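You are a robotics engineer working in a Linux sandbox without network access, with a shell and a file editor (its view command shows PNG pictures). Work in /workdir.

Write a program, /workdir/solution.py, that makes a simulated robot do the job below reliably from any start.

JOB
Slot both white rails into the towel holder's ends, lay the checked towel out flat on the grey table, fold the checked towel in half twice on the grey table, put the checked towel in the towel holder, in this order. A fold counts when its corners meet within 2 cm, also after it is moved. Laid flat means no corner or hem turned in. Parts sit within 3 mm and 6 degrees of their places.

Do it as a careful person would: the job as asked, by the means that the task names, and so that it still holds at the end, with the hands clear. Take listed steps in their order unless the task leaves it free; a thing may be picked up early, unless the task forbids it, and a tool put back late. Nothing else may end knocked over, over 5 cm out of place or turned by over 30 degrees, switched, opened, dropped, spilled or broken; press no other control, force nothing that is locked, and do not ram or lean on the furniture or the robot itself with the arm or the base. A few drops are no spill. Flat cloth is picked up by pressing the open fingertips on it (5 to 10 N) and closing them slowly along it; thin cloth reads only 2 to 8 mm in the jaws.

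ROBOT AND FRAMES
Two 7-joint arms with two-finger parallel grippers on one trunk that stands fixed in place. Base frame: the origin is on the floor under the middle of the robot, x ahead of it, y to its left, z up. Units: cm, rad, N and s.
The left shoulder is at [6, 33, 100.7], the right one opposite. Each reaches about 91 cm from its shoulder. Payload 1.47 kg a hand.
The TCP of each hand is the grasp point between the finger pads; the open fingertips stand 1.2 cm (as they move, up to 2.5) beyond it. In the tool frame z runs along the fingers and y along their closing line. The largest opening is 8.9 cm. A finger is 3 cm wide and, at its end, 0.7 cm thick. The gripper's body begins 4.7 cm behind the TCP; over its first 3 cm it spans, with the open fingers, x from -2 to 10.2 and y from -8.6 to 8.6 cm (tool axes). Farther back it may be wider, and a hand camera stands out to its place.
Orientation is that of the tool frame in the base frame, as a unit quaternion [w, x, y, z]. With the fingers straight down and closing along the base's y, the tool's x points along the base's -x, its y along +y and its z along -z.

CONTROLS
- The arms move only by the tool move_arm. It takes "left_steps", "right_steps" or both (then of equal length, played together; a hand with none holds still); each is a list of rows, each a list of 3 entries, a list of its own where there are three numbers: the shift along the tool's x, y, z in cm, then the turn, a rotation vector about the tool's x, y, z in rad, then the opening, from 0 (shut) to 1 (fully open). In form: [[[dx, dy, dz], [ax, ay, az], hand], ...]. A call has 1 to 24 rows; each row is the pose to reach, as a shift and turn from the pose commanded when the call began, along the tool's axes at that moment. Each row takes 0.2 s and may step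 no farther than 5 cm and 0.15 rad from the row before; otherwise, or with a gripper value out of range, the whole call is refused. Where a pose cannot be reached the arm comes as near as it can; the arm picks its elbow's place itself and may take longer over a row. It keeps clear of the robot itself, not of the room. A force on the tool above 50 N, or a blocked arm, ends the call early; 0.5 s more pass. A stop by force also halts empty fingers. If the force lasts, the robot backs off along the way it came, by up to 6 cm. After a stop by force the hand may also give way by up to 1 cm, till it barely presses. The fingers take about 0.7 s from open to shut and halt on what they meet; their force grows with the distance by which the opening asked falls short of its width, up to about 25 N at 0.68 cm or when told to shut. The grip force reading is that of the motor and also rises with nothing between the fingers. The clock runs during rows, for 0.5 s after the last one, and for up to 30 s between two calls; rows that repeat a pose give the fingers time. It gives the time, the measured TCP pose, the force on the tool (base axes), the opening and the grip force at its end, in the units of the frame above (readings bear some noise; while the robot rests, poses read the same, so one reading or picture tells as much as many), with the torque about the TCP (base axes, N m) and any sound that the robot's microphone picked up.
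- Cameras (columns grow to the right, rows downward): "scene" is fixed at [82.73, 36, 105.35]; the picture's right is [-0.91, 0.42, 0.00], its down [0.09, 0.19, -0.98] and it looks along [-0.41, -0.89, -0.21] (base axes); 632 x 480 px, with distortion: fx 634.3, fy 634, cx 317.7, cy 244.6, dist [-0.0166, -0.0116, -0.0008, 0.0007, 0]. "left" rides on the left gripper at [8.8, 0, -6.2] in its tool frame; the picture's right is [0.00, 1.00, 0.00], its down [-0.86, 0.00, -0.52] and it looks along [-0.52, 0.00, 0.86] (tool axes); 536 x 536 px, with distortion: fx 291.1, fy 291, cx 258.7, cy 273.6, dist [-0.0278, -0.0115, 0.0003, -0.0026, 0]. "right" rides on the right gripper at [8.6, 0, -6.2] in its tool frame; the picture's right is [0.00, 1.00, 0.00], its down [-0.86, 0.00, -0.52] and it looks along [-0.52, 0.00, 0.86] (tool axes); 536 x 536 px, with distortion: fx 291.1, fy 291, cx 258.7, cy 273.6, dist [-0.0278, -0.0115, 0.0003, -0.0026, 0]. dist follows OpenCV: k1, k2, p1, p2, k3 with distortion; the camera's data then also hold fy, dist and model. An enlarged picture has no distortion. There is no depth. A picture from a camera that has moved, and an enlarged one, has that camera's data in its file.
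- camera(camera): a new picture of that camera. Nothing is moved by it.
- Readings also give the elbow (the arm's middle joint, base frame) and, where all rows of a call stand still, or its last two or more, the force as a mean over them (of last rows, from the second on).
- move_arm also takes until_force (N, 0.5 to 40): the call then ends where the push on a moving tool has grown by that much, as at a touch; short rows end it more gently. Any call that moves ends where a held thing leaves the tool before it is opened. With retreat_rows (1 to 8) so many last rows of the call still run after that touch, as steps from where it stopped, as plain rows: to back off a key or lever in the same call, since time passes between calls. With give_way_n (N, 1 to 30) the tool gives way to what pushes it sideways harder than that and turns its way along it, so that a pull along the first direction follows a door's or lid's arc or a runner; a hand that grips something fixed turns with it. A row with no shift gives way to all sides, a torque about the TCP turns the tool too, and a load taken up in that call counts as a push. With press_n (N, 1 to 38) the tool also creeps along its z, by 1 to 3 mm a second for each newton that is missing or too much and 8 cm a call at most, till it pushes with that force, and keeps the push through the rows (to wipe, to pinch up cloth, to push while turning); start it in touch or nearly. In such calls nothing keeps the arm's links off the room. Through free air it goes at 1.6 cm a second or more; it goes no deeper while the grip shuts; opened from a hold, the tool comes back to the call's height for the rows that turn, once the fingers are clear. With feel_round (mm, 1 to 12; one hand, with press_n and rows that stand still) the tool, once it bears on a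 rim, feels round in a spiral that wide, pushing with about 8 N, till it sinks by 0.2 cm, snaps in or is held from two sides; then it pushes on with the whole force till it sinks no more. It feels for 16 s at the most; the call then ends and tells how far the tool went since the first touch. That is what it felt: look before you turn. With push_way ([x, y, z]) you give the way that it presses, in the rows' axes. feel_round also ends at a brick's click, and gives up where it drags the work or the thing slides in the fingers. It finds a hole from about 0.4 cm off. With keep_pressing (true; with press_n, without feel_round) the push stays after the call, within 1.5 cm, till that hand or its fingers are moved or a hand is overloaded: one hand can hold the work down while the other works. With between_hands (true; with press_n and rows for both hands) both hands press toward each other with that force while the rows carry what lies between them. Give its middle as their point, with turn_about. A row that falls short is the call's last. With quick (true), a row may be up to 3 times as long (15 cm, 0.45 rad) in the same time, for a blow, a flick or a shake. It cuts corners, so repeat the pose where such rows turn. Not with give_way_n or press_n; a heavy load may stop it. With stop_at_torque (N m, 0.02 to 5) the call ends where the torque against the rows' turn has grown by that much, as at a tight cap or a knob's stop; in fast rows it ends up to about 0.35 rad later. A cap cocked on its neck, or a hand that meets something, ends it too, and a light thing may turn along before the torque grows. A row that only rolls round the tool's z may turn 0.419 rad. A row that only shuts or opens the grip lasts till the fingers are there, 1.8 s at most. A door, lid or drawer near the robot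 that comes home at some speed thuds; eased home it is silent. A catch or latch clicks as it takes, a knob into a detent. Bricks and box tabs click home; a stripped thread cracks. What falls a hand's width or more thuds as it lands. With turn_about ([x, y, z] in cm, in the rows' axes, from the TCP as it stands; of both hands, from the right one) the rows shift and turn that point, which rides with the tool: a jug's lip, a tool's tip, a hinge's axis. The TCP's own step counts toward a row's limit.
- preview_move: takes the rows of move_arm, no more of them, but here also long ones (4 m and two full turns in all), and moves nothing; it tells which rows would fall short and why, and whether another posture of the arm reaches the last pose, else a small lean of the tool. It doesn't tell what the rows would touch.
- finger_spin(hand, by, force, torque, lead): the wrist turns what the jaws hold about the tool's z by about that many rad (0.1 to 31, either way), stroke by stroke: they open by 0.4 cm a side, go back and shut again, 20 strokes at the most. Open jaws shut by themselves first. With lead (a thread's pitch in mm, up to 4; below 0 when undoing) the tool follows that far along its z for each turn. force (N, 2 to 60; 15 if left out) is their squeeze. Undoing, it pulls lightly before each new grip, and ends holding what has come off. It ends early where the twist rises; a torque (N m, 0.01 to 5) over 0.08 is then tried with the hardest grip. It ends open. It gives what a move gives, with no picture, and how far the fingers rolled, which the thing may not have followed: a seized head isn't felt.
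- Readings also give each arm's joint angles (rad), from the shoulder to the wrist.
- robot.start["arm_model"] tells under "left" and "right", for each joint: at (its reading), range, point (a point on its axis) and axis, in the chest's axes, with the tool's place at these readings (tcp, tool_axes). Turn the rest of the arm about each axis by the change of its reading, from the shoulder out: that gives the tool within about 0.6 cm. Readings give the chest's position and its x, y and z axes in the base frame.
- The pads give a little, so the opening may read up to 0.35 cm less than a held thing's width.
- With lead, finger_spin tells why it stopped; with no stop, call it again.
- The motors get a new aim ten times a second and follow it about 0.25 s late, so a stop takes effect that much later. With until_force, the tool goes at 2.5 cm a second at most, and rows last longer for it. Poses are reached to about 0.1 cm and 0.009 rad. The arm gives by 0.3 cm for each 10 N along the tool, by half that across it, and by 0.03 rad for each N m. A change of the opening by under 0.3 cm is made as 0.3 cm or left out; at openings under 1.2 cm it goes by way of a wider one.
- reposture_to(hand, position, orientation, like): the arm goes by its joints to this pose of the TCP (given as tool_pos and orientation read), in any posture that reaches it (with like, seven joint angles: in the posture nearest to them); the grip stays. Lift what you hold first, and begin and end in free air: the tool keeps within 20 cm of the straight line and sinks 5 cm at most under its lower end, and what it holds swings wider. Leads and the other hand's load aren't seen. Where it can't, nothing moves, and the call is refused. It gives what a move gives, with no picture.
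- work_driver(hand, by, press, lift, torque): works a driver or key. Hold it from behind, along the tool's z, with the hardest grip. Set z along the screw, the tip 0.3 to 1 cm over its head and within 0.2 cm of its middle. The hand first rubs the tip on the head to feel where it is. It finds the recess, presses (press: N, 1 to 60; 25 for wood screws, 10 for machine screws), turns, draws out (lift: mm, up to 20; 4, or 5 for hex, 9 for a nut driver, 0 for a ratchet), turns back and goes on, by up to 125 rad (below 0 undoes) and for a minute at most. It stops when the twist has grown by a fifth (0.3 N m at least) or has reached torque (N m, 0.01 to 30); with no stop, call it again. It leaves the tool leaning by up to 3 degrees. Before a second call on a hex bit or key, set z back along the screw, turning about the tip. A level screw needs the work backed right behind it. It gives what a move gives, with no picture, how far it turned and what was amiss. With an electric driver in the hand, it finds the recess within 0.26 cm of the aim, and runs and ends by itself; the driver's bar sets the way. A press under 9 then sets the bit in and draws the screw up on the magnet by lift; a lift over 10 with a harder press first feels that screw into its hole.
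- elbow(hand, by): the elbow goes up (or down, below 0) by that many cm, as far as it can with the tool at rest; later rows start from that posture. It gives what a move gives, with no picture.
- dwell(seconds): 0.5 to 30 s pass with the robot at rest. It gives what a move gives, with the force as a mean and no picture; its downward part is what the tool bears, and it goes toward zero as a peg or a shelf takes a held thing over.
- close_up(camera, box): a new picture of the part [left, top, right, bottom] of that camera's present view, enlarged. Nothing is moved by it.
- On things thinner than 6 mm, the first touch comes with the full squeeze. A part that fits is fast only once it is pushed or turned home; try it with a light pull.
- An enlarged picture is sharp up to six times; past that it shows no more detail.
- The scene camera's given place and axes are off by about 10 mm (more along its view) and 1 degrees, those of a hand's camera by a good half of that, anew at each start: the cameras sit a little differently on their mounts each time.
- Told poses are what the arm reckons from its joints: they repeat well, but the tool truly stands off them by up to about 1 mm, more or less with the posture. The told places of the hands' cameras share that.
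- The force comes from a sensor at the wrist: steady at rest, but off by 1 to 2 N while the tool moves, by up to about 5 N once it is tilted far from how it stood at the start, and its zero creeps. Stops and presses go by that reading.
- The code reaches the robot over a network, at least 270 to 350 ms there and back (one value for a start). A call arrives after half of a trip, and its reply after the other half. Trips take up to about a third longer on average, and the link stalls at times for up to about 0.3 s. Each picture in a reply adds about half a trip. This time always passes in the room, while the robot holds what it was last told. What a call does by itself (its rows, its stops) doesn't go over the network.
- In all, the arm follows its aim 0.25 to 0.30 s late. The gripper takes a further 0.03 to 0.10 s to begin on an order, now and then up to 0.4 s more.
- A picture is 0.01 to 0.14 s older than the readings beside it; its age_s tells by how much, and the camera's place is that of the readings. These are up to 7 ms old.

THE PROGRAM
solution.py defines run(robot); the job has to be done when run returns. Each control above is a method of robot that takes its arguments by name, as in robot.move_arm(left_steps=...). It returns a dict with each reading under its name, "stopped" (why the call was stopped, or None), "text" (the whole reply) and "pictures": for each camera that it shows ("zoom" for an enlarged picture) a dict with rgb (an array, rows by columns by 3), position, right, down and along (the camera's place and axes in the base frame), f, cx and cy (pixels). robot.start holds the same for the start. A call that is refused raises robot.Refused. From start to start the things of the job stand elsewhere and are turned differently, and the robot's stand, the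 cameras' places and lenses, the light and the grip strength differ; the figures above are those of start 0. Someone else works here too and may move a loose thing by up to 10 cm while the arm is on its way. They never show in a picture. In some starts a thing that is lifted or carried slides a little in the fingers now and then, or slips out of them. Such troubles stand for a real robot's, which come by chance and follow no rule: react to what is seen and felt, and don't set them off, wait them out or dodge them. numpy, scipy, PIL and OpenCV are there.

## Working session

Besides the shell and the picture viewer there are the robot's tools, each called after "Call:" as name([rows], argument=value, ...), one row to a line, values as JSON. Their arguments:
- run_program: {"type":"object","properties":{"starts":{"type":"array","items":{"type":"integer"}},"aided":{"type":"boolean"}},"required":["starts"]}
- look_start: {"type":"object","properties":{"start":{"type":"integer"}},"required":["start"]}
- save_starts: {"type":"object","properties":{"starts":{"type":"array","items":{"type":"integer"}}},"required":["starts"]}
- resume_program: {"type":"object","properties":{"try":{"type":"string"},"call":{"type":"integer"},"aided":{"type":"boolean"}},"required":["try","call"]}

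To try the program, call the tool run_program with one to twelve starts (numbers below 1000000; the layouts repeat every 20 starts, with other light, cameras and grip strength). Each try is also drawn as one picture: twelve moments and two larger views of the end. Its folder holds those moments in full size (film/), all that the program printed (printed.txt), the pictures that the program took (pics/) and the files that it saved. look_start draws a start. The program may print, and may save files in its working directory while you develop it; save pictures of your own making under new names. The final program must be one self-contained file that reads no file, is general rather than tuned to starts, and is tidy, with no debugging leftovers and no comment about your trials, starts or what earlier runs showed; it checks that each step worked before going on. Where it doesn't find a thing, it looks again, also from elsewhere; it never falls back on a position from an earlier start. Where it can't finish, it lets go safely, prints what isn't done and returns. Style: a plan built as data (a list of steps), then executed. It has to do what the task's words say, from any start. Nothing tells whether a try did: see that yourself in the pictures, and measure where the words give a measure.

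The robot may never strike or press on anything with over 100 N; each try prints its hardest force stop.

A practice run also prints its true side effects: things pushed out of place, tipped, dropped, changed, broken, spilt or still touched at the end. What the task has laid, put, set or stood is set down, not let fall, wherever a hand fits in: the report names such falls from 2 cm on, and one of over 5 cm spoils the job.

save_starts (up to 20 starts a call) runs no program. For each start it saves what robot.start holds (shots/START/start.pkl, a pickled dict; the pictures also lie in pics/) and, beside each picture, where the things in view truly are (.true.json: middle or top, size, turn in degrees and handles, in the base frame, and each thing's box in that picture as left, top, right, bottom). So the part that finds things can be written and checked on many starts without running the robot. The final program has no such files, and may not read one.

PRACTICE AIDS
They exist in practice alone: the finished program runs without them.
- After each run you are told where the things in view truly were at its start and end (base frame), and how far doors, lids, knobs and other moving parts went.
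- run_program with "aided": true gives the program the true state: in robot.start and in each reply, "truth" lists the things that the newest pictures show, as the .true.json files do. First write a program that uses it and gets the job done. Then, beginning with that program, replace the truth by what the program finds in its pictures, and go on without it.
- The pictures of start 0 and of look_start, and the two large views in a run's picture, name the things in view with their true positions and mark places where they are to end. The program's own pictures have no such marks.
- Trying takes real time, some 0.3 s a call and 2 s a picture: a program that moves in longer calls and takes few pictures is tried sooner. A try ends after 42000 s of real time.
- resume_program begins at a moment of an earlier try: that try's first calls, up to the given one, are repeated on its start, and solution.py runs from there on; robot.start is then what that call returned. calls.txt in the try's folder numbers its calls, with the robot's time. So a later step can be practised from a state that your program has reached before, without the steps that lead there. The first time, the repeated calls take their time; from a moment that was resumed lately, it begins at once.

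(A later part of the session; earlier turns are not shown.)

```bash
cd /workdir; cat src/40_rails.py
```

```text
# ---------------------------------------------------------------- slotting the rails

ENTRY_TILT = 0.047
ENTRY_SWINGS = (0.0, 0.009, -0.009)
CARRY_CLEARANCE, FINGER_ROOM = 2.0, 4.4
SIGHTING = {"height": 0.8, "short": 0.4, "inward": 3.8}
END_PLAY = (HOLDER_SIZE[1] - 2 * BOARD - RAIL_SIZE[0]) / 2
SEARCH_SPOTS = [(50, -48), (50, -15), (45, -70), (70, -40), (50, 10)]
HANDOVER_SPOT, HANDOVER_ROLL = np.array([44.0, -4.0, 94.0]), -0.62


def rail_held(point, turn=(0, 0, 0)):
    """A rail in the axes of a hand that grips this point of it, turned so from straight onto its top edge."""
    tool = Rotation.from_euler("zyx", turn).as_matrix() @ np.diag([1.0, -1.0, -1.0])
    return replace(rail_at((0, 0), 0), centre=-np.asarray(point, float) @ tool, axes=tool.T, play=IN_JAWS)


BY_FACES = rail_held([3, 0, 1.1])
BY_EDGES = rail_held([3, -1.65, 0], (0, 0, PI / 2))
BY_FAR_END = rail_held([-8, 0, 1.3], (PI, -0.5, 0))


def hand_for(held, rail, back=0.0, gap=None):
    """The hand's pose that has the rail as held, or so far back from that."""
    axes = rail.axes @ held.axes.T
    return replace(Aim.of(rail.centre - axes @ (held.centre + [0, 0, back]), axes), gap=gap)


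class HolderWork:
    """Keeps track of the holder and slots its rails, with the right hand."""

    def __init__(self, arms, eye):
        self.arms, self.eye = arms, eye
        self.holder = self.overview = self.held = None
        self.loose, self.filled = [], []

    def search(self):
        for spot in SEARCH_SPOTS:
            self.holder = spot_holder(self.eye.look(spot, 55), spot)
            if self.holder:
                return
        raise Trouble("the towel holder is not in sight")

    def view_from_above(self):
        """A picture with the holder in its middle; the holder's rough pose is taken from it."""
        for _ in range(4):
            if self.holder is None:
                self.search()
            before = self.holder
            view = self.eye.look(before.centre, 38, closing_yaw("right", before.centre, heading(before.angle)))
            self.holder = spot_holder(view, before.centre)
            if self.holder:
                self.holder = holder_at(self.holder.centre, nearest_turn(self.holder.angle, before.angle))
                if np.linalg.norm(self.holder.centre - before.centre) < 5:
                    return view
        raise Trouble("the towel holder could not be brought into view")

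    def calibrate(self):
        """Finds how the camera really sits on its mount, from pictures of the holder taken all round."""
        views = [self.view_from_above()]
        bodies = [self.holder] + spot_rails(views[0], self.holder)
        centre = self.holder.centre[:2]
        for turn, distance, aside in ((-PI / 2, 30, 0), (-0.3, 42, 11), (0.3, 42, -11), (PI / 2, 24, 0)):
            yaw = easy_yaw("right", centre) + turn
            views.append(self.eye.look(centre + aside * left_of(heading(yaw)), distance, yaw))
        bodies, mount, shares = fit_bodies(views, bodies, np.zeros(6), True, (20, 12, 6, 3, 2, 2))
        log("calibrated", mount, shares, bodies[0].centre, math.degrees(bodies[0].angle))
        if shares[0] < 0.55 or max(abs(mount) / MOUNT_SPREAD) > 4:
            raise Trouble("the pictures of the towel holder do not agree")
        self.eye.mount, self.holder = mount, bodies[0]

    def inspect(self):
        """Looks where the holder is, whether the rails pushed home are still there, and where loose ones are."""
        self.overview = self.view_from_above()
        self.holder, share = locate_holder(self.overview, self.holder)
        if share < 0.4:
            raise Trouble("the towel holder's outline could not be made out")
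        self.filled = [end for end in self.filled if is_seated(self.overview, self.holder, end)]
        self.loose = spot_rails(self.overview, self.holder, self.filled)
        log("inspect", share, self.holder.centre, self.filled, [self.holder.to_local(b.centre) for b in self.loose])

    def choose_way(self):
        """Which slot the first loose rail goes to, the wall that the camera is to be over, and the yaw to grip with.

        The turn on the way is to pass by the other rail, and the wrist is to stay well within its range.
        """
        rail, ways = self.loose[0], []
        for end, half_turns, side in itertools.product({1, -1} - set(self.filled), (0, 1), (1, -1)):
            spot = self.holder.to_world([end * (SLOT_OFFSET - SIGHTING["inward"]), 0, 0])
            yaw = nearest_turn(rail.angle + half_turns * PI, easy_yaw("right", rail.centre), 2 * PI)
            turn = nearest_turn(self.holder.angle + side * PI / 2 - yaw, 0, 2 * PI)
            swept = at_height([spot[:2] + along * heading(yaw + share * turn)
                               for along in range(-10, 11) for share in np.linspace(0, 1, 10)], TABLE_Z)
            crosses = any((abs(other.to_local(swept)[:, :2]) < RAIL_SIZE[:2] / 2 + 0.3).all(1).any()
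                          for other in self.loose[1:])
            strain = max(abs(yaw - easy_yaw("right", rail.centre)), abs(yaw + turn - easy_yaw("right", spot)))
            ways.append((strain + 10 * (strain > 2.45) + 2 * crosses + 0.2 * abs(turn), end, side, yaw))
        return min(ways)[1:]

    def examine_rail(self, yaw):
        """The first loose rail's full pose, from pictures of both its sides; its x points against the yaw."""
        rough = rail_at(self.loose[0].centre, yaw + PI)
        views = [self.overview] + [self.eye.look(rough.centre[:2] + aside * left_of(heading(yaw)), 30, yaw)
                                   for aside in (13, -13)]
        slotted = [replace(rail_in_slot(self.holder, end), play=FIXED) for end in self.filled]
        dump("examine", (views, rough, self.loose[1:] + slotted + [self.holder]))
        rail, share = locate_rail(views, rough, self.loose[1:] + slotted + [self.holder])
        if share < 0.5:
            raise Trouble("the rail could not be made out")
        return rail

    def grip(self, hand, held, rail, width):
        """Comes onto the rail from 4.5 cm away and shuts the jaws on it."""
        arms = self.arms
        arms.go({hand: hand_for(held, rail, 4.5, width + 2.6)})
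        if not arms.go({hand: hand_for(held, rail)}, until_force=6):
            raise Trouble("the fingers met something on their way to the rail")
        arms.go({hand: arms.shifted(hand, 0, gap=0)})
        if abs(arms.width(hand) - width) > 0.35:
            raise Trouble("the rail is not in the jaws")
        arms.holding = {hand}

    def draw_from_wall(self, rail, inward):
        """Presses the shut fingertips on a rail, and slides it so far toward the holder's middle."""
        arms, yaw = self.arms, closing_yaw("right", rail.centre, inward)
        top = rail.to_world(BOX_CORNERS * RAIL_SIZE)[:, 2].max()
        arms.go({"right": fingertips_at("right", at_height(rail.centre, RIM_Z + 3), yaw, 0.0)}, rest=1)
        arms.go({"right": fingertips_at("right", at_height(rail.centre, top - 0.3), yaw, 0.0)}, until_force=3)
        pos, axes = arms.pos("right"), arms.axes("right")
        arms.play([{"right": (pos + share * inward, axes, 0.0)} for share in [0, 0, 0, *np.linspace(0, 1, 12)]], press_n=5)
        arms.go({"right": arms.shifted("right", np.array([0, 0, 5]))})

    def pick_rail(self, yaw):
        """Takes up the first loose rail by its faces, with one end under the camera."""
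        rail = self.examine_rail(yaw)
        upright = rail.axes[2, 2] > 0.7
        self.held, width = (BY_FACES, RAIL_SIZE[1]) if upright else (BY_EDGES, RAIL_SIZE[2])
        _, aside, height = self.holder.to_local(hand_for(self.held, rail).pos)
        if width / 2 + FINGER_ROOM > HOLDER_SIZE[1] / 2 - abs(aside) > 0 and height < HOLDER_SIZE[2]:
            self.draw_from_wall(rail, (math.copysign(3.6, aside) - aside) * self.holder.axes[:, 1])
            raise Trouble("the rail lay too near the holder's wall")
        self.arms.go({"right": hand_for(self.held, rail, 10, FULL_GAP)}, rest=1)
        bodies = [replace(rail, play=ON_TABLE if upright else FALLEN)] + self.loose[1:] + [self.holder]
        bodies, _, shares = fit_bodies([self.eye.snap()], bodies, self.eye.mount)
        log("near", shares, rail.to_local(bodies[0].centre), self.holder.to_local(bodies[-1].centre))
        if shares[0] < 0.4 or np.linalg.norm(bodies[0].centre - rail.centre) > 1.2:
            raise Trouble("the rail is no longer where it was")
        self.grip("right", self.held, rail, width)
        self.lift_clear()
        if not upright:
            self.turn_upright()

    def turn_upright(self):
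        """Passes a rail that is held by its edges to the left hand, and takes it back by its faces."""
        arms = self.arms
        level = replace(BY_FACES, centre=HANDOVER_SPOT, axes=level_axes(-PI / 2))
        rolled = level.moved([0, 0, 0, HANDOVER_ROLL, 0, 0])
        arms.go({"right": replace(arms.here("right"), pos=at_height(arms.pos("right"), HANDOVER_SPOT[2]))},
                {"right": hand_for(BY_EDGES, rolled), "left": hand_for(BY_FAR_END, rolled, 14)}, step=3)
        self.grip("left", BY_FAR_END, rolled, RAIL_SIZE[1])
        arms.go({"right": hand_for(BY_EDGES, rolled, gap=7)}, {"right": hand_for(BY_EDGES, rolled, 9)})
        arms.go({"right": hand_for(BY_FACES, level, 12), "left": hand_for(BY_FAR_END, level)})
        self.grip("right", BY_FACES, level, RAIL_SIZE[1])
        self.held = BY_FACES
        arms.go({"left": hand_for(BY_FAR_END, level, gap=4)}, {"left": hand_for(BY_FAR_END, level, 9)},
                {"left": PARKED["left"]})

    def rail_in_hand(self):
        axes = self.arms.axes("right")
        return replace(self.held, centre=self.arms.pos("right") + axes @ self.held.centre, axes=axes @ self.held.axes)

    def lift_clear(self):
        """Lifts the rail straight up till it is clear of the holder's rim."""
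        lowest = self.rail_in_hand().to_world(BOX_CORNERS * RAIL_SIZE)[:, 2].min()
        rise = np.array([0, 0, max(0.0, RIM_Z + CARRY_CLEARANCE - lowest)])
        self.arms.go({"right": self.arms.shifted("right", rise)}, step=1.2)

    def over_slot(self, slot, height, short=0.0, tilt=0.0, inward=0.0, swing=0.0):
        """The move that has the rail's end under the camera so high above the rim and so far short of home.

        slot names the holder's end and the wall that the camera is over. tilt raises the rail's other end and
        swing moves it aside.
        """
        end, side = slot
        axes = self.holder.axes @ level_axes(swing - side * PI / 2) @ Rotation.from_euler("y", tilt).as_matrix()
        corner = self.holder.to_world([end * (SLOT_OFFSET - inward), side * (short - RAIL_SIZE[0] / 2),
                                       HOLDER_SIZE[2] + height])
        rail = replace(self.held, centre=corner - axes @ (RAIL_SIZE * [0.5, 0, -0.5]), axes=axes)
        return {"right": hand_for(self.held, rail)}

    def carry(self, slot):
        """Brings the rail along the holder, and then turns it across, beside its slot."""
        spot = self.holder.to_world([slot[0] * (SLOT_OFFSET - SIGHTING["inward"]), 0, 0])
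        lengthwise = self.holder.axes[:, 0] * self.holder.axes[:, 0].dot(spot - self.rail_in_hand().centre)
        self.arms.go({"right": self.arms.shifted("right", lengthwise)},
                     self.over_slot(slot, **dict(SIGHTING, height=CARRY_CLEARANCE)), step=2)

    def measure(self):
        """Sees in one picture how the rail sits in the jaws and where the holder is; gives how far the rail slid."""
        if self.arms.width("right") < RAIL_SIZE[1] / 2:
            raise Slipped("the rail has left the jaws")
        expected, holder = self.rail_in_hand(), replace(self.holder, play=CLOSE_BY)
        (rail, holder), _, shares = fit_bodies([self.eye.snap()], [expected, holder], self.eye.mount,
                                               reaches=(40, 20, 10, 5, 2, 2))
        log("held", shares, expected.to_local(rail.centre), np.degrees(Rotation.from_matrix(expected.axes.T @ rail.axes).as_rotvec()), self.holder.to_local(holder.centre))
        if min(shares) < 0.4:
            raise Trouble("the rail and its slot could not be made out")
        axes, ends = self.arms.axes("right"), RAIL_SIZE * [[0.5, 0, 0], [-0.5, 0, 0]]
        self.holder = holder
        self.held = replace(rail, centre=(rail.centre - self.arms.pos("right")) @ axes, axes=axes.T @ rail.axes)
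        if self.held.to_local([[1.5, 0, 2.5], [-1.5, 0, 2.5]])[:, 2].min() < -RAIL_SIZE[2] / 2 - 0.1:
            raise Trouble("the rail sits too deep in the jaws")
        return np.linalg.norm(rail.to_world(ends) - expected.to_world(ends), axis=1).max()

    def sight(self, slot):
        """Holds the rail just over the rim beside its slot till it is seen to sit still in the jaws."""
        for _ in range(4):
            self.arms.go(self.over_slot(slot, **SIGHTING), step=1.5, rest=2)
            if self.measure() < 0.7:
                return
            self.lift_clear()
        raise Trouble("the rail keeps sliding in the jaws")

    def push_home(self, slot, swing):
        """Dips one end of the rail into its slot, sets it against the wall, levels it and lowers it.

        Tells whether it went all the way down.
        """
        arms = self.arms

        def pose(*arguments):
            return self.over_slot(slot, *arguments, swing=swing)

        arms.go(pose(0.45, 0.3, ENTRY_TILT), step=1, rest=1)
        arms.go(pose(0.45, 0.3, ENTRY_TILT), rest=1)
        levelled = pose(-1.1, -END_PLAY / 2)
        arms.go(pose(-0.65, 0.3, ENTRY_TILT), pose(-0.65, -END_PLAY / 2, ENTRY_TILT), levelled,
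                step=0.15, until_force=5)
        log("in", swing, arms.pos("right") - levelled["right"].pos, arms.force("right"), arms.readings["right_torque"])
        if arms.pos("right")[2] < levelled["right"].pos[2] + 0.5:
            arms.go(pose(-1.5), pose(FLOOR_Z - RIM_Z - 0.8), step=0.3, until_force=7)
        log("home", arms.pos("right") - pose(FLOOR_Z - RIM_Z)["right"].pos, arms.force("right"))
        return arms.pos("right")[2] < pose(FLOOR_Z - RIM_Z)["right"].pos[2] + 0.45

    def stand_back(self):
        """Stands the held rail lengthwise in the holder, away from the other loose one."""
        aside = sum(-math.copysign(4.0, self.holder.to_local(other.centre)[1]) for other in self.loose[1:])
        angle = nearest_turn(self.holder.angle, easy_yaw("right", self.holder.centre) + PI)
        spot = self.holder.to_world([0, aside, 0])
        self.lift_clear()
        self.arms.go({"right": hand_for(self.held, rail_at(spot, angle, RIM_Z + CARRY_CLEARANCE))}, step=2)
        self.arms.go({"right": hand_for(self.held, rail_at(spot, angle, FLOOR_Z - 1))}, step=0.4, until_force=6)

    def insert(self, slot):
        """Tries the rail in its slot, each time measured afresh and swung a little differently."""
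        self.carry(slot)
        for swing in ENTRY_SWINGS:
            self.sight(slot)
            if self.push_home(slot, swing):
                return
            self.lift_clear()
        raise Trouble("the rail does not go into its slot")

    def slot_rail(self):
        """Slots a loose rail; if it will not go in, it is stood back in the holder."""
        arms = self.arms
        if not self.loose:
            raise Trouble("no loose rail is in sight")
        end, side, yaw = self.choose_way()
        try:
            self.pick_rail(yaw)
            self.insert((end, side))
            self.filled.append(end)
        except Trouble as trouble:
            if arms.holding == {"right"} and not isinstance(trouble, Slipped):
                self.stand_back()
            raise
        finally:
            arms.holding.clear()
            arms.go({"right": arms.shifted("right", 0, gap=arms.width("right") + 2.6)},
                    {"right": arms.shifted("right", np.array([0, 0, 10]))})

    def fill(self, count):
        """Slots another rail, unless so many are in already."""
        if len(self.filled) < count:
            self.slot_rail()
            self.inspect()
        self.require(count)

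    def require(self, count):
        if len(self.filled) < count:
            raise Trouble("a rail is not seen in its slot")

    def confirm(self):
        """Looks afresh where the holder is and that both rails are in."""
        self.inspect()
        self.require(2)
```

```bash
cd /workdir; cat src/50_cloth.py
```

```text
# ---------------------------------------------------------------- seeing the towel and the free table

TOWEL_LENGTH, TOWEL_WIDTH = 47.2, 33.2
CLOTH_Z = TABLE_Z + 0.2
OUTLINE_STEP = 0.15
TRUE_CORNER = 1.5


def is_yellow(tones):
    return (tones[..., 1] > 0.38) & (tones[..., 1] > 1.9 * tones[..., 0])


def fit_line(points):
    """A point on the line through the points, its direction from the first to the last, and their scatter."""
    middle = points.mean(0)
    _, spread, ways = np.linalg.svd(points - middle, full_matrices=False)
    return middle, ways[0] * math.copysign(1.0, ways[0] @ (points[-1] - points[0])), spread[1] / math.sqrt(len(points))


def crossing(one, other):
    """Where two lines, each a point and a direction, meet."""
    return one[0] + one[1] * ((other[0] - one[0]) @ left_of(other[1])) / (one[1] @ left_of(other[1]) + 1e-9)


@dataclass
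class Corner:
    """A pointed place of the towel's outline; its edges lead anticlockwise and clockwise from the tip.

    The lower the flaw, the more it looks like a true corner that lies flat.
    """
    tip: np.ndarray
    edges: np.ndarray
    flaw: float

    @property
    def inward(self):
        return unit(self.edges.sum(0))


class Cloth:
    """The towel as one picture shows it, taken to lie at height z."""

    def __init__(self, view, near, z=CLOTH_Z):
        self.chart = chart = Chart(near, 42, 0.14)
        self.tones, seen = chart.draw(view, z)
        self.yellow = is_yellow(self.tones) & seen
        warmth = ndimage.gaussian_filter(self.tones[..., 0] + self.tones[..., 1], 0.7)
        striped = (warmth > 0.13) & (self.tones[..., 0] < 0.18) & chart.grown(self.yellow, 1.2) & seen
        mask = (striped | self.yellow) & (warmth > cv2.dilate(warmth, chart.disc(0.3)) / 2)
        patches = chart.patches(chart.tidy(mask, 0.55, 0.15), 25)
        if not patches:
            raise Trouble("the towel is not in sight")
        self.mask = ndimage.binary_fill_holes(patches[0])
        self.area = self.mask.sum() * chart.cell**2
        self.centre = chart.points[self.mask].mean(0)
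        self.unseen = chart.grown(~seen, 0.8)
        self.whole = not (self.mask & self.unseen).any()
        self.outline = self._trace()

    def _trace(self):
        """Evenly spaced points round the towel, anticlockwise."""
        contour = max(cv2.findContours(self.mask.astype(np.uint8), cv2.RETR_EXTERNAL, cv2.CHAIN_APPROX_NONE)[0], key=len)
        points = ndimage.gaussian_filter1d(self.chart.place(contour[:, 0]), 1.2, axis=0, mode="wrap")
        if cv2.contourArea(points.astype(np.float32), oriented=True) < 0:
            points = points[::-1]
        run = np.concatenate([[0], np.cumsum(np.linalg.norm(np.diff(points, axis=0), axis=1))])
        return np.stack([np.interp(np.arange(0, run[-1], OUTLINE_STEP), run, column) for column in points.T], axis=1)

    def at(self, layer, points):
        column, row = np.moveaxis(np.clip(self.chart.pixel(points).round().astype(int), 0, self.chart.size - 1), -1, 0)
        return layer[row, column]

    def corners(self):
        """The pointed places of the outline, the most corner-like first."""
        span = round(2.5 / OUTLINE_STEP)
        before, after = self.outline - np.roll(self.outline, span, 0), np.roll(self.outline, -span, 0) - self.outline
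        turns = np.arctan2(before[:, 0] * after[:, 1] - before[:, 1] * after[:, 0], (before * after).sum(1))
        peaks = np.flatnonzero((turns > 0.7) & (turns == ndimage.maximum_filter1d(turns, 2 * span, mode="wrap")))
        return sorted((self._corner(k) for k in peaks if not self.at(self.unseen, self.outline[k])),
                      key=lambda corner: corner.flaw)

    def _corner(self, index):
        """A true corner is square and sharp, and holds one plain, evenly lit check with a stripe on each side."""
        steps = np.arange(round(0.7 / OUTLINE_STEP), round(5.5 / OUTLINE_STEP))
        lines = [fit_line(self.outline.take(index + side * steps, axis=0, mode="wrap")) for side in (1, -1)]
        edges, tip = np.array([line[1] for line in lines]), self.outline[index]
        bluntness = np.linalg.norm(crossing(*lines) - tip)
        if bluntness < 1.2:
            tip = crossing(*lines)
        grid = tip + np.moveaxis(np.meshgrid(*[np.arange(1.2, 6.7, 0.2)] * 2, indexing="ij"), 0, -1) @ edges
        yellow, light = self.at(self.yellow, grid), self.at(self.tones[..., 2], grid)
        flaws = [abs(edges[0] @ edges[1]) / 0.4, max(line[2] for line in lines) / 0.3, bluntness / 1.5,
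                 (1 - yellow[:12, :12].mean()) / 0.2, light[:12, :12].std() / 0.15,
                 yellow[12:, :12].mean(1).min(), yellow[:12, 12:].mean(0).min()]
        return Corner(tip, edges, float(np.linalg.norm(flaws)))

    def tip_toward(self, way):
        """The most corner-like place at the end of the towel that reaches farthest this way."""
        tip = self.outline[np.argmax(self.outline @ way)]
        for corner in self.corners():
            if (tip - corner.tip) @ way < (6 if corner.flaw < TRUE_CORNER else 1.5):
                return corner
        around = self.chart.points[self.mask]
        inward = angle_of(around[np.linalg.norm(around - tip, axis=1) < 6].mean(0) - tip)
        return Corner(tip, np.array([heading(inward - PI / 4), heading(inward + PI / 4)]), 3.0)

    def side_line(self, start, way, length):
        """The line that fits the outline beside a stretch from start along way, and how far the outline covers that."""
        offsets = self.outline - start
        along = offsets @ way
        near = np.flatnonzero((along > 1) & (along < length) & (abs(offsets @ left_of(way)) < 0.7 + 0.12 * along))
        if len(near) < 10:
            return (start, way, math.inf), 0.0
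        return fit_line(self.outline[near[np.argsort(along[near])]]), len(near) * OUTLINE_STEP

    def hem_toward(self, way):
        """The middle of a hem that lies open this way, facing outward, or None. One of its corners may be turned in."""
        for corner, side in itertools.product(self.corners(), (1, -1)):
            along = corner.edges[0 if side > 0 else 1]
            if corner.flaw > TRUE_CORNER or side * left_of(along) @ way > -0.75:
                continue
            (point, along, scatter), covered = self.side_line(corner.tip, along, TOWEL_WIDTH - 6)
            outward = -side * left_of(along)
            start = point + along * ((corner.tip - point) @ along)
            band = self.outline[abs((self.outline - start) @ outward + 4) < 4] - start
            width = (band @ along).max()
            log("hem?", corner.tip, corner.flaw, scatter, covered, width)
            if scatter < 0.45 and covered > TOWEL_WIDTH - 12 and -2.6 < width - TOWEL_WIDTH < 1.5:
                return Spot(start + along * TOWEL_WIDTH / 2, angle_of(outward))
        return None

    def gap_to(self, point):
        return np.linalg.norm(self.outline - point, axis=1).min()

    def quadrangle(self):
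        """The corners of the four-sided figure that fits the outline, anticlockwise from the start of a long side.

        Also gives how far the outline strays from that figure.
        """
        corners = rectangle(*self.chart.box_round(self.mask))
        for _ in range(3):
            lines = []
            for start, end in zip(corners, np.roll(corners, -1, 0)):
                along = (self.outline - start) @ unit(end - start)
                aside = abs((self.outline - start) @ left_of(unit(end - start)))
                near = (along > 1.5) & (along < np.linalg.norm(end - start) - 1.5) & (aside < 4)
                if near.sum() < 10:
                    return corners, math.inf
                lines.append(fit_line(self.outline[near]))
            corners = np.array([crossing(lines[k - 1], lines[k]) for k in range(4)])
        border = np.concatenate([np.linspace(start, end, 40) for start, end in zip(corners, np.roll(corners, -1, 0))])
        gaps = np.linalg.norm(border[:, None] - self.outline, axis=2)
        return corners, max(gaps.min(1).max(), gaps.min(0).max() - 0.3)


@dataclass
class Spot:
    """A place on the table with a direction that counts as ahead."""
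    centre: np.ndarray
    angle: float

    def at(self, ahead, left=0.0):
        return self.centre + ahead * heading(self.angle) + left * left_of(heading(self.angle))

    def moved(self, ahead, left=0.0):
        return Spot(self.at(ahead, left), self.angle)

    def locate(self, point):
        """How far ahead and to the left a point lies."""
        offset = np.asarray(point)[:2] - self.centre
        return offset @ heading(self.angle), offset @ left_of(heading(self.angle))

    def border(self, behind, ahead, right, left):
        corners = [self.at(-behind, -right), self.at(ahead, -right), self.at(ahead, left), self.at(-behind, left)]
        return np.concatenate([np.linspace(corners[k - 1], corners[k], 24) for k in range(4)])


class Table:
    """Where the table top is free, as far as it has been seen."""

    def __init__(self, views, near, holder):
        self.chart = chart = Chart(near, 52, 0.5)
        seen_at_all, taken = np.zeros((2, chart.size, chart.size), bool)
        edges = []
        for view in views:
            tones, seen = chart.draw(view)
            towel = chart.grown(chart.tidy(is_yellow(tones) & seen, 1.0, 0.5), 2.0)
            taken |= seen & ~towel & (np.linalg.norm(tones[..., :2], axis=-1) > 0.17)
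            seen_at_all |= seen
            edges += self._edges(tones, seen & ~towel, near)
        if not edges:
            raise Trouble("the table's edge is not in sight")
        self.edge = max(edges)
        taken = chart.tidy(taken, 1.0, 1.0) | ~seen_at_all
        box = chart.fill(rectangle(holder.centre, holder.angle, *HOLDER_SIZE[:2]))
        brink = chart.points[..., 0] < self.edge
        tall = taken & seen_at_all & ~chart.grown(box, 6) & ~chart.grown(brink, 2)
        self._to = {"anything": self._distances(taken | box | brink), "low things": self._distances(tall | box),
                    "tall things": self._distances(tall)}

    def _edges(self, tones, seen, near):
        """The x of every long, sharp step between the robot and the given place; the last is the table's edge."""
        steps = np.linalg.norm(tones[3:] - tones[:-3], axis=-1)
        steps = ndimage.maximum_filter1d(steps, 3, axis=0)
        usable = seen[3:] & seen[:-3] & (abs(self.chart.points[3:, :, 1] - near[1]) < 22)
        return [x for x, row, use in zip(self.chart.points[:, 0, 0], steps, usable)
                if x < near[0] - 10 and use.sum() > 50 and np.percentile(row[use], 35) > 0.12]

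    def _distances(self, taken):
        return self.chart.cell * (ndimage.distance_transform_edt(~taken) - ndimage.distance_transform_edt(taken))

    def room(self, points, to="anything"):
        """How far the points are from things on the table; "anything" takes in the table's edge."""
        column, row = np.moveaxis(np.clip(self.chart.pixel(points).round().astype(int), 0, self.chart.size - 1), -1, 0)
        return self._to[to][row, column]

    def spots(self, turns, zones, spans):
        """Places for a piece of work, the best first, each well apart from the ones before.

        turns is the range of their direction, against the mean direction of the two arms. Each zone names what
        to keep clear of, by how much, and how far the work extends behind, ahead, to the right and to the left.
        Each span names a point of the robot, a point ahead and to the left of the spot, and a range of distances.
        """
        centres = self.chart.points[::2, ::2].reshape(-1, 2)
        centres = centres[self.room(centres) > 8]
        natural = np.mean([np.arctan2(*(centres - SHOULDER[hand][:2]).T[::-1]) for hand in HANDS], axis=0)
        angles, costs = np.radians(np.arange(-60, 61, 4)), []
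        for angle in angles:
            spot = Spot(np.zeros(2), angle)
            cost = 150 * excess(angle - natural, *turns)**2 + 3 * (angle - natural - np.mean(turns))**2
            for to, wanted, extent in zones:
                cost += 40 * np.maximum(1 - self.room(centres[:, None] + spot.border(*extent), to).min(1) / wanted, 0)**2
            for anchor, point, least, most in spans:
                cost += excess(np.linalg.norm(centres + spot.at(*point) - anchor[:2], axis=1), least, most)**2 / 6
            costs.append(cost)
        costs = np.array(costs)
        for _ in range(12):
            k, j = np.unravel_index(costs.argmin(), costs.shape)
            log("spot", centres[j], math.degrees(angles[k]), float(costs[k, j]), [float(self.room(Spot(centres[j], angles[k]).border(*extent), to).min()) for to, _, extent in zones], np.array([np.linalg.norm(Spot(centres[j], angles[k]).at(*point) - anchor[:2]) for anchor, point, _, _ in spans]).round())
            yield Spot(centres[j], angles[k])
            costs[np.hypot(30 * (angles[:, None] - angles[k]), np.linalg.norm(centres - centres[j], axis=1)) < 4] = np.inf
```

```bash
cd /workdir; cat src/60_towel.py
```

```text
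# ---------------------------------------------------------------- spreading the towel

SIDE = {"left": 1, "right": -1}
PRESS = 7.0
PINCH_GAP, PINCH_DEPTH, PINCH_INSET = 4.3, 4.1, 1.7
CORNER_DEPTH = {"left": 3.3, "right": PINCH_DEPTH}
HOVER_Z = TABLE_Z + 9
CORNER_DROP, HEM_DROP = 52.0, 47.0
CLOSEST_LOW, CLOSEST_HIGH, UPRIGHT_REACH = 22.0, 13.0, 70.5
EASY_TWIST, SWING_ROWS, DRAG_HALF = 1.7, 6, 14.0
ONE_LAYER, ONE_FOLD, MANY_LAYERS = 0.09, 0.17, 0.65
CAMERAS_INWARD = {"left": PI / 2, "right": 3 * PI / 2}
Needs = collections.namedtuple("Needs", "turns zones spans")
LANE = Needs((-0.05, 0.55), (("anything", 7, (24, 24, 17, 17)), ("tall things", 3, (9, 33, 21, 21))),
             ((SHOULDER["left"], (22, 12), 46, 74), (SHOULDER["right"], (22, -12), 46, 74)))


class TowelHands:
    """The ways in which the hands take cloth up and let it go. turns holds each hand's yaw against the way ahead."""

    def __init__(self, arms):
        self.arms = arms
        self.turns = dict.fromkeys(HANDS, PI)

    def pair(self, spot, half, height, lean=0.0, gap=0.0):
        """Both hands side by side across a spot, their fingertips so high over the table and leant so far ahead."""
        return {hand: fingertips_at(hand, at_height(spot.at(0, SIDE[hand] * half), TABLE_Z + height),
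                                    spot.angle + self.turns[hand], gap, lean * heading(spot.angle)) for hand in HANDS}

    def work_jaws(self, hands, gaps, **options):
        """Takes the jaws through these openings; opening jaws keep their tips at one height."""
        start = {hand: (self.arms.pos(hand), self.arms.axes(hand)) for hand in hands}
        self.arms.play([{hand: (pos + axes[:, 2] * max(tip_length(gaps[0]) - tip_length(gap), 0), axes, gap)
                         for hand, (pos, axes) in start.items()} for gap in gaps], **options)

    def pinch(self, places, gap, least=ONE_FOLD, most=math.inf, **descent):
        """Presses the open fingertips on the cloth and closes them along it. places maps hands to a point and a yaw."""
        def over(z):
            return {hand: fingertips_at(hand, at_height(point, z), yaw, gap) for hand, (point, yaw) in places.items()}

        arms = self.arms
        arms.go(over(HOVER_Z), rest=1)
        arms.go(over(TABLE_Z + 0.4), step=1.2, **descent)
        self.work_jaws(places, [gap, *np.linspace(gap, 1.4, 6), 0.0], press_n=PRESS)
        log("pinch", [(hand, arms.fingertips(hand), arms.width(hand), arms.force(hand)[2], arms.here(hand).lean) for hand in places])
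        if any(excess(arms.width(hand), least, most) for hand in places):
            self.work_jaws(places, [0.0, *np.linspace(1.4, gap, 6), gap], press_n=PRESS)
            self.raise_hands(places, HOVER_Z)
            raise Missed("a pinch caught too little cloth or too much")
        arms.holding |= set(places)

    def move(self, *legs, **options):
        """Moves with cloth in the jaws, and makes sure that it is still there."""
        whole_way = self.arms.go(*legs, **options)
        log("  moved", self.arms.readings["t"], [(hand, self.arms.fingertips(hand), self.arms.width(hand)) for hand in sorted(self.arms.holding)])
        if any(self.arms.width(hand) < 0.07 for hand in self.arms.holding):
            raise Slipped("the towel has left the jaws")
        return whole_way

    def release(self, hands):
        self.arms.holding -= set(hands)
        self.arms.go({hand: self.arms.shifted(hand, 0, PINCH_GAP) for hand in hands})
        self.raise_hands(hands)

    def withdraw(self, hands, gap=1.5, back=4.0):
        """Opens the jaws a little and draws the fingers back along their length."""
        arms = self.arms
        arms.holding -= set(hands)
        arms.go({hand: arms.shifted(hand, 0, gap) for hand in hands})
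        with contextlib.suppress(OutOfReach):
            arms.go({hand: arms.shifted(hand, -back * arms.axes(hand)[:, 2]) for hand in hands}, step=1)

    def raise_hands(self, hands, z=HOVER_Z + 6):
        arms = self.arms
        arms.go({hand: arms.shifted(hand, np.array([0, 0, max(0.0, z - arms.fingertips(hand)[2])])) for hand in hands})

    def swing(self, stroke):
        """Swings the hanging towel by this stroke and back at its own pace, so that corners caught in its folds fall out."""
        start = {hand: (self.arms.pos(hand), self.arms.axes(hand)) for hand in self.arms.holding}
        self.arms.play([{hand: (pos + at_height(stroke * (1 - math.cos(phase)) / 2, 0), axes, 0.0) for hand, (pos, axes) in start.items()}
                        for phase in np.arange(1, 3 * SWING_ROWS + 1) * 2 * PI / SWING_ROWS], quick=True)
        self.arms.call("dwell", seconds=1.0)


class Spreader(TowelHands):
    """Finds the towel, opens it out and lays it flat."""

    def __init__(self, arms, eye):
        super().__init__(arms)
        self.eye = eye
        self.holder = self.table = self.lane = self.where = self.cloth = self.half = None
        self.strung_out = False

    def survey(self, holder):
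        """Finds the towel and the free part of the table, and chooses the lane in which it is to lie."""
        middle = np.array([52.0, holder.centre[1] + 40])
        views = [self.eye.look(middle + [0, aside], 55) for aside in (-10, 14)]
        self.holder, self.table = holder, Table(views, middle, holder)
        self.lane = next(self.table.spots(*LANE))
        self.where = self.lane.centre

    def observe(self, distance=46, z=CLOTH_Z):
        """The whole towel as seen from above; it is looked for all round where it was last."""
        self.arms.go({"left": PARKED["left"]})
        others = [self.lane.centre, self.holder.centre[:2], self.lane.at(-10, 25), self.lane.at(20), self.lane.at(-20)]
        for _ in range(8):
            try:
                view = self.eye.look(self.where, distance)
                cloth = Cloth(view, self.where, z)
                dump("cloth", (view, self.where))
            except Trouble:
                if not others:
                    raise
                self.where, distance = others.pop(0), 55
                continue
            self.where = cloth.centre
            if cloth.whole:
                self.cloth = cloth
                log("cloth", cloth.centre, cloth.area, [round(c.flaw, 1) for c in cloth.corners()[:4]])
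                return cloth
            distance = min(distance + 5, 58)
        raise Trouble("the towel could not be brought into view")

    def glance(self, point, height):
        """The towel near a point, seen from the right while the left hand holds it."""
        self.arms.go({"right": fingertips_at("right", at_height(point + [0, -2], TABLE_Z + height), PI / 2, FULL_GAP)}, rest=1)
        view = self.eye.snap()
        dump("cloth", (view, point))
        truth()
        return Cloth(view, point)

    def corner_grips(self, hand, corner, extra):
        """The ways to pinch a corner, each a cost, a point, a yaw and the turn that then points the cloth at the other hand.

        The jaws close along an edge, as the weave runs.
        """
        lane, lead, other = self.lane, corner.inward, self.arms.here(HANDS[hand == "left"])
        if hand == "right":
            lead = max([lead, *corner.edges], key=lambda way: way @ (self.arms.fingertips("left")[:2] - corner.tip))
        for (along, across), half_turns in itertools.product((corner.edges, corner.edges[::-1]), (0, 1)):
            point = corner.tip + (CORNER_DEPTH[hand] + extra / 2) * along + (PINCH_INSET + extra) * across
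            yaw = nearest_turn(angle_of(along) - PI / 2 + half_turns * PI, easy_yaw(hand, point), 2 * PI)
            aim = fingertips_at(hand, at_height(point, TABLE_Z), yaw, PINCH_GAP)
            tight = 1 - self.table.room(Spot(point, yaw).border(10.5, 4, 7.5, 7.5), "tall things").min()
            far = stretch(hand, aim.pos, orientation(yaw, aim.lean)) - WRIST_RANGE
            crowded = 12 - math.dist(point - LENS[0] * heading(yaw), other.pos[:2] - LENS[0] * heading(other.yaw))
            easy = easy_yaw(hand, lane.at(-8, SIDE[hand] * 14))
            wanted = nearest_turn(yaw + lane.angle - SIDE[hand] * PI / 2 - angle_of(lead), easy if hand == "left" else yaw, 2 * PI)
            held = np.clip(wanted, easy - EASY_TWIST, easy + EASY_TWIST)
            yield (0.15 * (yaw - easy_yaw(hand, point))**2 + 12 * abs(aim.lean @ along) +
                   1.5 * aim.lean @ aim.lean + max(tight, 0) + max(far, 0) + max(crowded, 0) / 3 + max(2 - self.table.room(point), 0) +
                   abs(wanted - held) + 0.3 * abs(along @ lead)), point, yaw, held - lane.angle

    def pinch_corner(self, hand, find_corners, complaint):
        """Pinches the handiest corner that is found. After a miss it looks again, tries another way and asks less of the grip."""
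        tried = []
        for extra, least, most in ((0.0, ONE_FOLD, MANY_LAYERS), (0.0, ONE_LAYER, MANY_LAYERS), (1.2, ONE_LAYER, math.inf)):
            ways = [(2 * corner.flaw + cost + sum(4 * math.cos(yaw - old_yaw)**2 + 1 for old, old_yaw in tried if math.dist(old, point) < 7),
                     point, yaw, turn)
                    for corner in find_corners() for cost, point, yaw, turn in self.corner_grips(hand, corner, extra)]
            if not ways:
                raise Trouble(complaint)
            cost, point, yaw, self.turns[hand] = min(ways, key=lambda way: way[0])
            log("grip", hand, cost, point, yaw, self.turns[hand])
            with contextlib.suppress(Missed, OutOfReach):
                return self.pinch({hand: (point, yaw)}, PINCH_GAP, least, most)
            self.raise_hands([hand])
            tried.append((point, yaw))
        raise Trouble("the towel's corner cannot be pinched")

    def tips(self, hand, point, height):
        return {hand: fingertips_at(hand, at_height(point, TABLE_Z + height), self.lane.angle + self.turns[hand], 0.0)}

    def abreast(self, ahead, half, height, lean=0.0):
        """Both hands across the lane. They lean along it, and alike, as far as the reach of either needs."""
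        spot, way = self.lane.moved(ahead), heading(self.lane.angle)
        needed = max(lean_to_reach(hand, at_height(spot.at(0, SIDE[hand] * half), TABLE_Z + height + 2.5), way=way) @ way
                     for hand in HANDS)
        return self.pair(spot, half, height, max(lean, min(needed, 0.8)))

    def distances(self, spot, half):
        """How far the hands would be from their shoulders, on either side of a spot."""
        return [np.linalg.norm(spot.at(0, SIDE[hand] * half) - SHOULDER[hand][:2]) for hand in HANDS]

    def nearest(self, ahead, half, least):
        """The place along the lane, no nearer than ahead, that keeps both hands so far from their shoulders."""
        while min(self.distances(self.lane.moved(ahead), half)) < least:
            ahead += 1
        return ahead

    def fetch(self, cloth):
        """Brings a towel that has fallen in or by the holder back to the lane."""
        arms = self.arms
        points, depth = cloth.chart.points[cloth.mask], ndimage.distance_transform_edt(cloth.mask)[cloth.mask]
        to_rim = abs((abs(self.holder.to_local(at_height(points, TABLE_Z))[:, :2]) - HOLDER_SIZE[:2] / 2).max(1))
        point = points[np.argmax(np.minimum(depth * cloth.chart.cell, 4) + np.minimum(to_rim, 8))]
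        self.pinch({"right": (point, closing_yaw("right", point, heading(self.holder.angle)))}, 6.0, until_force=5)
        self.turns["right"] = PI
        self.move({"right": arms.shifted("right", np.array([0, 0, 45]))}, self.tips("right", self.lane.at(-5, -5), 48), step=3)
        self.put_down()

    def heap_corners(self):
        """The corners of the towel as it lies. If it has been strung out, the end that hung lowest is a true one."""
        cloth = self.observe()
        if (abs(self.holder.to_local(at_height(cloth.centre, TABLE_Z))[:2]) < HOLDER_SIZE[:2] / 2 + 6).all():
            self.fetch(cloth)
            cloth = self.observe()
        self.arms.go({"right": PARKED["right"]})
        corners, tail = cloth.corners(), cloth.tip_toward(-heading(self.lane.angle))
        return corners + [replace(tail, flaw=min(tail.flaw, 0.4) if self.strung_out else 9.0)]

    def take_corner(self):
        self.pinch_corner("left", self.heap_corners, "no corner of the towel is in sight")
        self.strung_out = False

    def swing_by_corner(self, hand):
        middle = self.lane.at(-6)
        stroke = 24 * SIDE[hand] * left_of(outward(hand, middle))
        self.move({hand: self.arms.shifted(hand, np.array([0, 0, 12]))}, self.tips(hand, middle - stroke / 2, CORNER_DROP + 5), step=3, rest=1)
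        self.swing(stroke)

    def take_diagonal(self):
        """Hangs the towel from the left hand, brushes its lowest corner along the table and takes that with the right."""
        line = Spot(self.lane.at(-9, -3), self.lane.angle + 1.1).moved(26)
        self.swing_by_corner("left")
        self.move(self.tips("left", line.at(-39), CORNER_DROP + 4), step=2.5, rest=3)
        self.move(self.tips("left", line.at(-37), CORNER_DROP), self.tips("left", line.at(-21), CORNER_DROP - 6),
                  self.tips("left", line.centre, 28), step=2.5)

        def tail():
            corner = self.glance(line.at(-28), 22).tip_toward(-heading(line.angle))
            log("tail", corner.tip, corner.flaw, np.linalg.norm(corner.tip - line.centre))
            return [corner] if corner.flaw < TRUE_CORNER or math.dist(corner.tip, line.centre) > 22 else []

        self.pinch_corner("right", tail, "the towel does not hang from a corner")
        if math.dist(self.arms.fingertips("right")[:2], line.centre) < 18:
            self.release(["left"])
            self.move({"right": self.arms.shifted("right", np.array([0, 0, 18]))}, step=3)
            raise Trouble("the left hand had no true corner")

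    def tauten(self, spot):
        """Draws the hands apart till the cloth between them pulls; gives half of a span that is just short of that."""
        self.move({"right": self.arms.shifted("right", np.array([0, 0, 8]))}, self.pair(spot, 11.3, 32), step=3)
        self.move(self.pair(spot, 26, 32), step=0.5, until_force=4)
        span = np.linalg.norm(self.arms.fingertips("left") - self.arms.fingertips("right"))
        log("taut", span, self.arms.force("left"), self.arms.force("right"))
        return span / 2 - 0.5

    def lay_flaps(self, spot):
        """Lays the two corners that hang between the hands on the table, and frees the right hand."""
        line = spot.moved(0, self.half - 24.5)
        self.move(self.pair(line.moved(9), self.half, 30), step=2, rest=3)
        self.move(*[self.pair(line.moved(ahead), self.half, height) for ahead, height in ((7, 27), (-3, 22), (-14, 11))], step=2.5)
        with contextlib.suppress(OutOfReach):
            self.move({**self.tips("left", spot.at(-13, 24), 11), **self.tips("right", spot.at(-15, -11), 2)}, step=2.5)
        self.release(["right"])

    def take_hem(self):
        """Stretches the diagonal, and then trades the right hand's corner for the one next to the left hand's."""
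        spot = self.lane.moved(self.nearest(-21, 11, CLOSEST_LOW) + 15)

        def next_corner():
            corners = self.glance(spot.at(4, 3), 30).corners()
            log("flaps", [(np.round(spot.locate(c.tip), 1), c.flaw) for c in corners[:5]])
            return [corner for corner in corners if corner.flaw < 2.3 and np.linalg.norm(corner.tip - spot.at(2, 9)) < 9]

        self.half = self.tauten(spot)
        if self.half > TOWEL_WIDTH / 2:
            self.lay_flaps(spot)
            self.pinch_corner("right", next_corner, "no corner lies next to the held one")
            self.half = self.tauten(spot)
        if self.half > TOWEL_WIDTH / 2:
            raise Trouble("the corners in hand do not end one hem")

    def hang(self):
        """Lifts the towel clear by both hands and swings it out."""
        self.move(self.abreast(self.nearest(-24, self.half, CLOSEST_LOW) + 14, self.half, HEM_DROP + 1), step=3, rest=1)
        self.swing(-14 * heading(self.lane.angle))

    def lay_back(self):
        """Lays the towel down toward the robot, so that its free hem lies open; the rest piles up at the lane's near end."""
        half, lane = self.half, self.lane
        self.hang()
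        start = self.farthest(half, 73)
        run = min(start - 17 - self.nearest(-26, half, CLOSEST_LOW), 36)
        path = [(start - 3, 43.5), (start - 17, 38), (start - 17 - run, 38 - run), (start - 17 - run + min(36 - run, 6), 2)]
        self.move(self.abreast(start, half, HEM_DROP - 1), step=2.5, rest=3)
        self.move(*[self.abreast(ahead, half, height) for ahead, height in path], step=2.5)
        self.release(HANDS)
        self.where = lane.at(start - 15 - run / 2)

    def drag(self, spot, distance):
        """Presses the closed fingertips of both hands on the cloth beside a spot, and draws it so far ahead."""
        def over(ahead, height):
            place, way = spot.moved(ahead), heading(spot.angle)
            needed = max(lean_to_reach(hand, at_height(place.at(0, SIDE[hand] * DRAG_HALF), TABLE_Z + 2.5), way=way) @ way for hand in HANDS)
            return self.pair(place, DRAG_HALF, height, needed)

        self.turns = dict(CAMERAS_INWARD)
        self.arms.go(self.pair(spot.moved(-5), DRAG_HALF + 2, 20), over(0, 3), rest=1)
        self.arms.go(over(0, 0.4), step=1.2)
        self.arms.play([{hand: (aim.pos, orientation(aim.yaw, aim.lean), 0.0) for hand, aim in over(ahead, 0.1).items()}
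                        for ahead in [0, 0, *np.linspace(0, distance, min(8 + round(abs(distance)), 22))]], press_n=PRESS)
        log("dragged", [(hand, self.arms.fingertips(hand), self.arms.force(hand), self.arms.here(hand).lean) for hand in HANDS])
        self.raise_hands(HANDS)
        self.where = self.where + distance * heading(spot.angle)

    def farthest(self, half, reach):
        """The last place along the lane that keeps both hands within this reach of their shoulders."""
        return max(ahead for ahead in range(-20, 27) if max(self.distances(self.lane.moved(ahead), half)) < reach)

    def lay_away(self):
        """Lays the towel down away from the robot, and undoes the pinches by opening the jaws while they press."""
        half, lane = self.half, self.lane
        start = self.nearest(-33, half, CLOSEST_HIGH)
        end = min(self.farthest(half, UPRIGHT_REACH - 2), max(start + 47, 15))
        self.move(self.abreast(start, half, 45), step=2, rest=3)
        self.move(self.abreast(start + 2, half, 42), self.abreast(start + 14, half, 36.5), self.abreast(end - 2, half, 3, 0.45), step=2.5)
        self.move(self.abreast(end, half, 0.5, 0.45), self.abreast(end, half, 0.4), step=0.8)
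        truth('scene')
        self.arms.holding.clear()
        self.work_jaws(HANDS, [0.0] * 3 + [*np.linspace(1.4, PINCH_GAP + 0.5, 7), PINCH_GAP + 0.5], press_n=PRESS)
        self.raise_hands(HANDS)
        self.where = lane.at(end - 19)

    def relay(self, cloth):
        """Takes the towel by its far hem and lays it out. A hem beyond the upright hands' reach is only drawn nearer."""
        hem = cloth.hem_toward(heading(self.lane.angle))
        if hem is None:
            raise Trouble("the towel's far hem does not lie open")
        insets = {hand: PINCH_INSET + 2.7 * (cloth.gap_to(hem.at(0, SIDE[hand] * TOWEL_WIDTH / 2)) > 1.2) for hand in HANDS}
        spot = hem.moved(-PINCH_DEPTH, (insets["right"] - insets["left"]) / 2)
        self.half, self.turns = (TOWEL_WIDTH - sum(insets.values())) / 2, dict(CAMERAS_INWARD)
        beyond = max(self.distances(spot, self.half)) - UPRIGHT_REACH
        log("relay", hem.centre, hem.angle, insets, beyond)
        if beyond > 0:
            self.drag(hem.moved(-15), -1.1 * beyond - 3)
            raise Missed("the hem was out of reach")
        self.arms.go(self.pair(spot.moved(-5), self.half + 2, 20, gap=PINCH_GAP))
        self.pinch({hand: (spot.at(0, SIDE[hand] * self.half), spot.angle + self.turns[hand]) for hand in HANDS}, PINCH_GAP)
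        self.half -= 0.2
        self.move(self.pair(spot.moved(-5), self.half, 12), step=3)
        self.hang()
        self.lay_away()

    def smooth(self, cloth):
        """Draws the towel straight, and to the middle of the lane, by the very edge of its far hem."""
        right, left = sorted(sorted(cloth.quadrangle()[0], key=lambda corner: self.lane.locate(corner)[0])[2:],
                             key=lambda corner: self.lane.locate(corner)[1])
        hem = Spot((left + right) / 2, angle_of(left - right) - PI / 2)
        right, left = (cloth.outline[np.argsort(np.linalg.norm(cloth.outline - hem.at(0, side * DRAG_HALF), axis=1))[:20]].mean(0)
                       for side in (-1, 1))
        hem = Spot((left + right) / 2, angle_of(left - right) - PI / 2)
        log("smooth", hem.centre, hem.angle, np.linalg.norm(left - right))
        if math.cos(hem.angle - self.lane.angle) > 0.9:
            self.drag(hem.moved(-0.8), np.clip(TOWEL_LENGTH / 2 - self.lane.locate(hem.centre)[0], 4, 16))

    def is_flat(self, cloth):
        corners, stray = cloth.quadrangle()
        sides = np.linalg.norm(corners - np.roll(corners, -1, 0), axis=1)
        log("flat?", sides, stray, [cloth.gap_to(corner) for corner in corners], corners.ravel())
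        return (stray < 1.1 and max(cloth.gap_to(corner) for corner in corners) < 1.1 and
                (abs(sides - [TOWEL_LENGTH, TOWEL_WIDTH] * 2) < 1.0).all())

    def lay_flat(self):
        """Lays the towel down and smooths it, again and again, till it is seen to be flat."""
        smoothings = 0
        for _ in range(12):
            cloth = self.observe()
            truth()
            if self.is_flat(cloth):
                return
            try:
                if smoothings:
                    smoothings -= 1
                    self.smooth(cloth)
                else:
                    self.relay(cloth)
                    smoothings = 2
            except (Missed, Slipped):
                self.put_down()
        raise Trouble("the towel does not come to lie flat")

    def string_out(self, hand):
        """Lays the towel that hangs from this hand along the lane, so that its lowest end lies open."""
        start = self.nearest(-27, 0, CLOSEST_LOW)
        end = max(ahead for ahead in range(-20, 21) if np.linalg.norm(self.lane.at(ahead) - SHOULDER[hand][:2]) < 82)
        self.swing_by_corner(hand)
        self.move(self.tips(hand, self.lane.at(start), CORNER_DROP + 4), step=2.5, rest=3)
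        self.move(*[self.tips(hand, self.lane.at(ahead), height)
                    for ahead, height in ((start + 2, CORNER_DROP), (start + 18, CORNER_DROP - 7), (end, 2.5))], step=2.5)
        self.strung_out = True

    def put_down(self):
        """Frees the hands. If one still holds the towel, it first sets it down in the lane."""
        arms = self.arms
        keepers = [hand for hand in HANDS if hand in arms.holding and arms.width(hand) > 0.07][:1]
        arms.holding = set(keepers)
        others = [hand for hand in HANDS if hand not in keepers]
        self.release(others)
        arms.go({hand: PARKED[hand] for hand in others})
        self.where, self.turns = self.lane.centre, dict.fromkeys(HANDS, PI)
        for hand in keepers:
            tips = arms.fingertips(hand)
            way = np.linspace(tips[:2], self.lane.centre, 20)
            spot = way[np.argmax(np.minimum(self.table.room(way, "tall things") - 13, self.table.room(way) - 3).clip(None, 0))]
            with contextlib.suppress(Slipped):
                if tips[2] < TABLE_Z + 15:
                    self.move(self.tips(hand, spot, 12), self.tips(hand, spot, 2.5), step=2)
                else:
                    self.string_out(hand)
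            self.release([hand])
```

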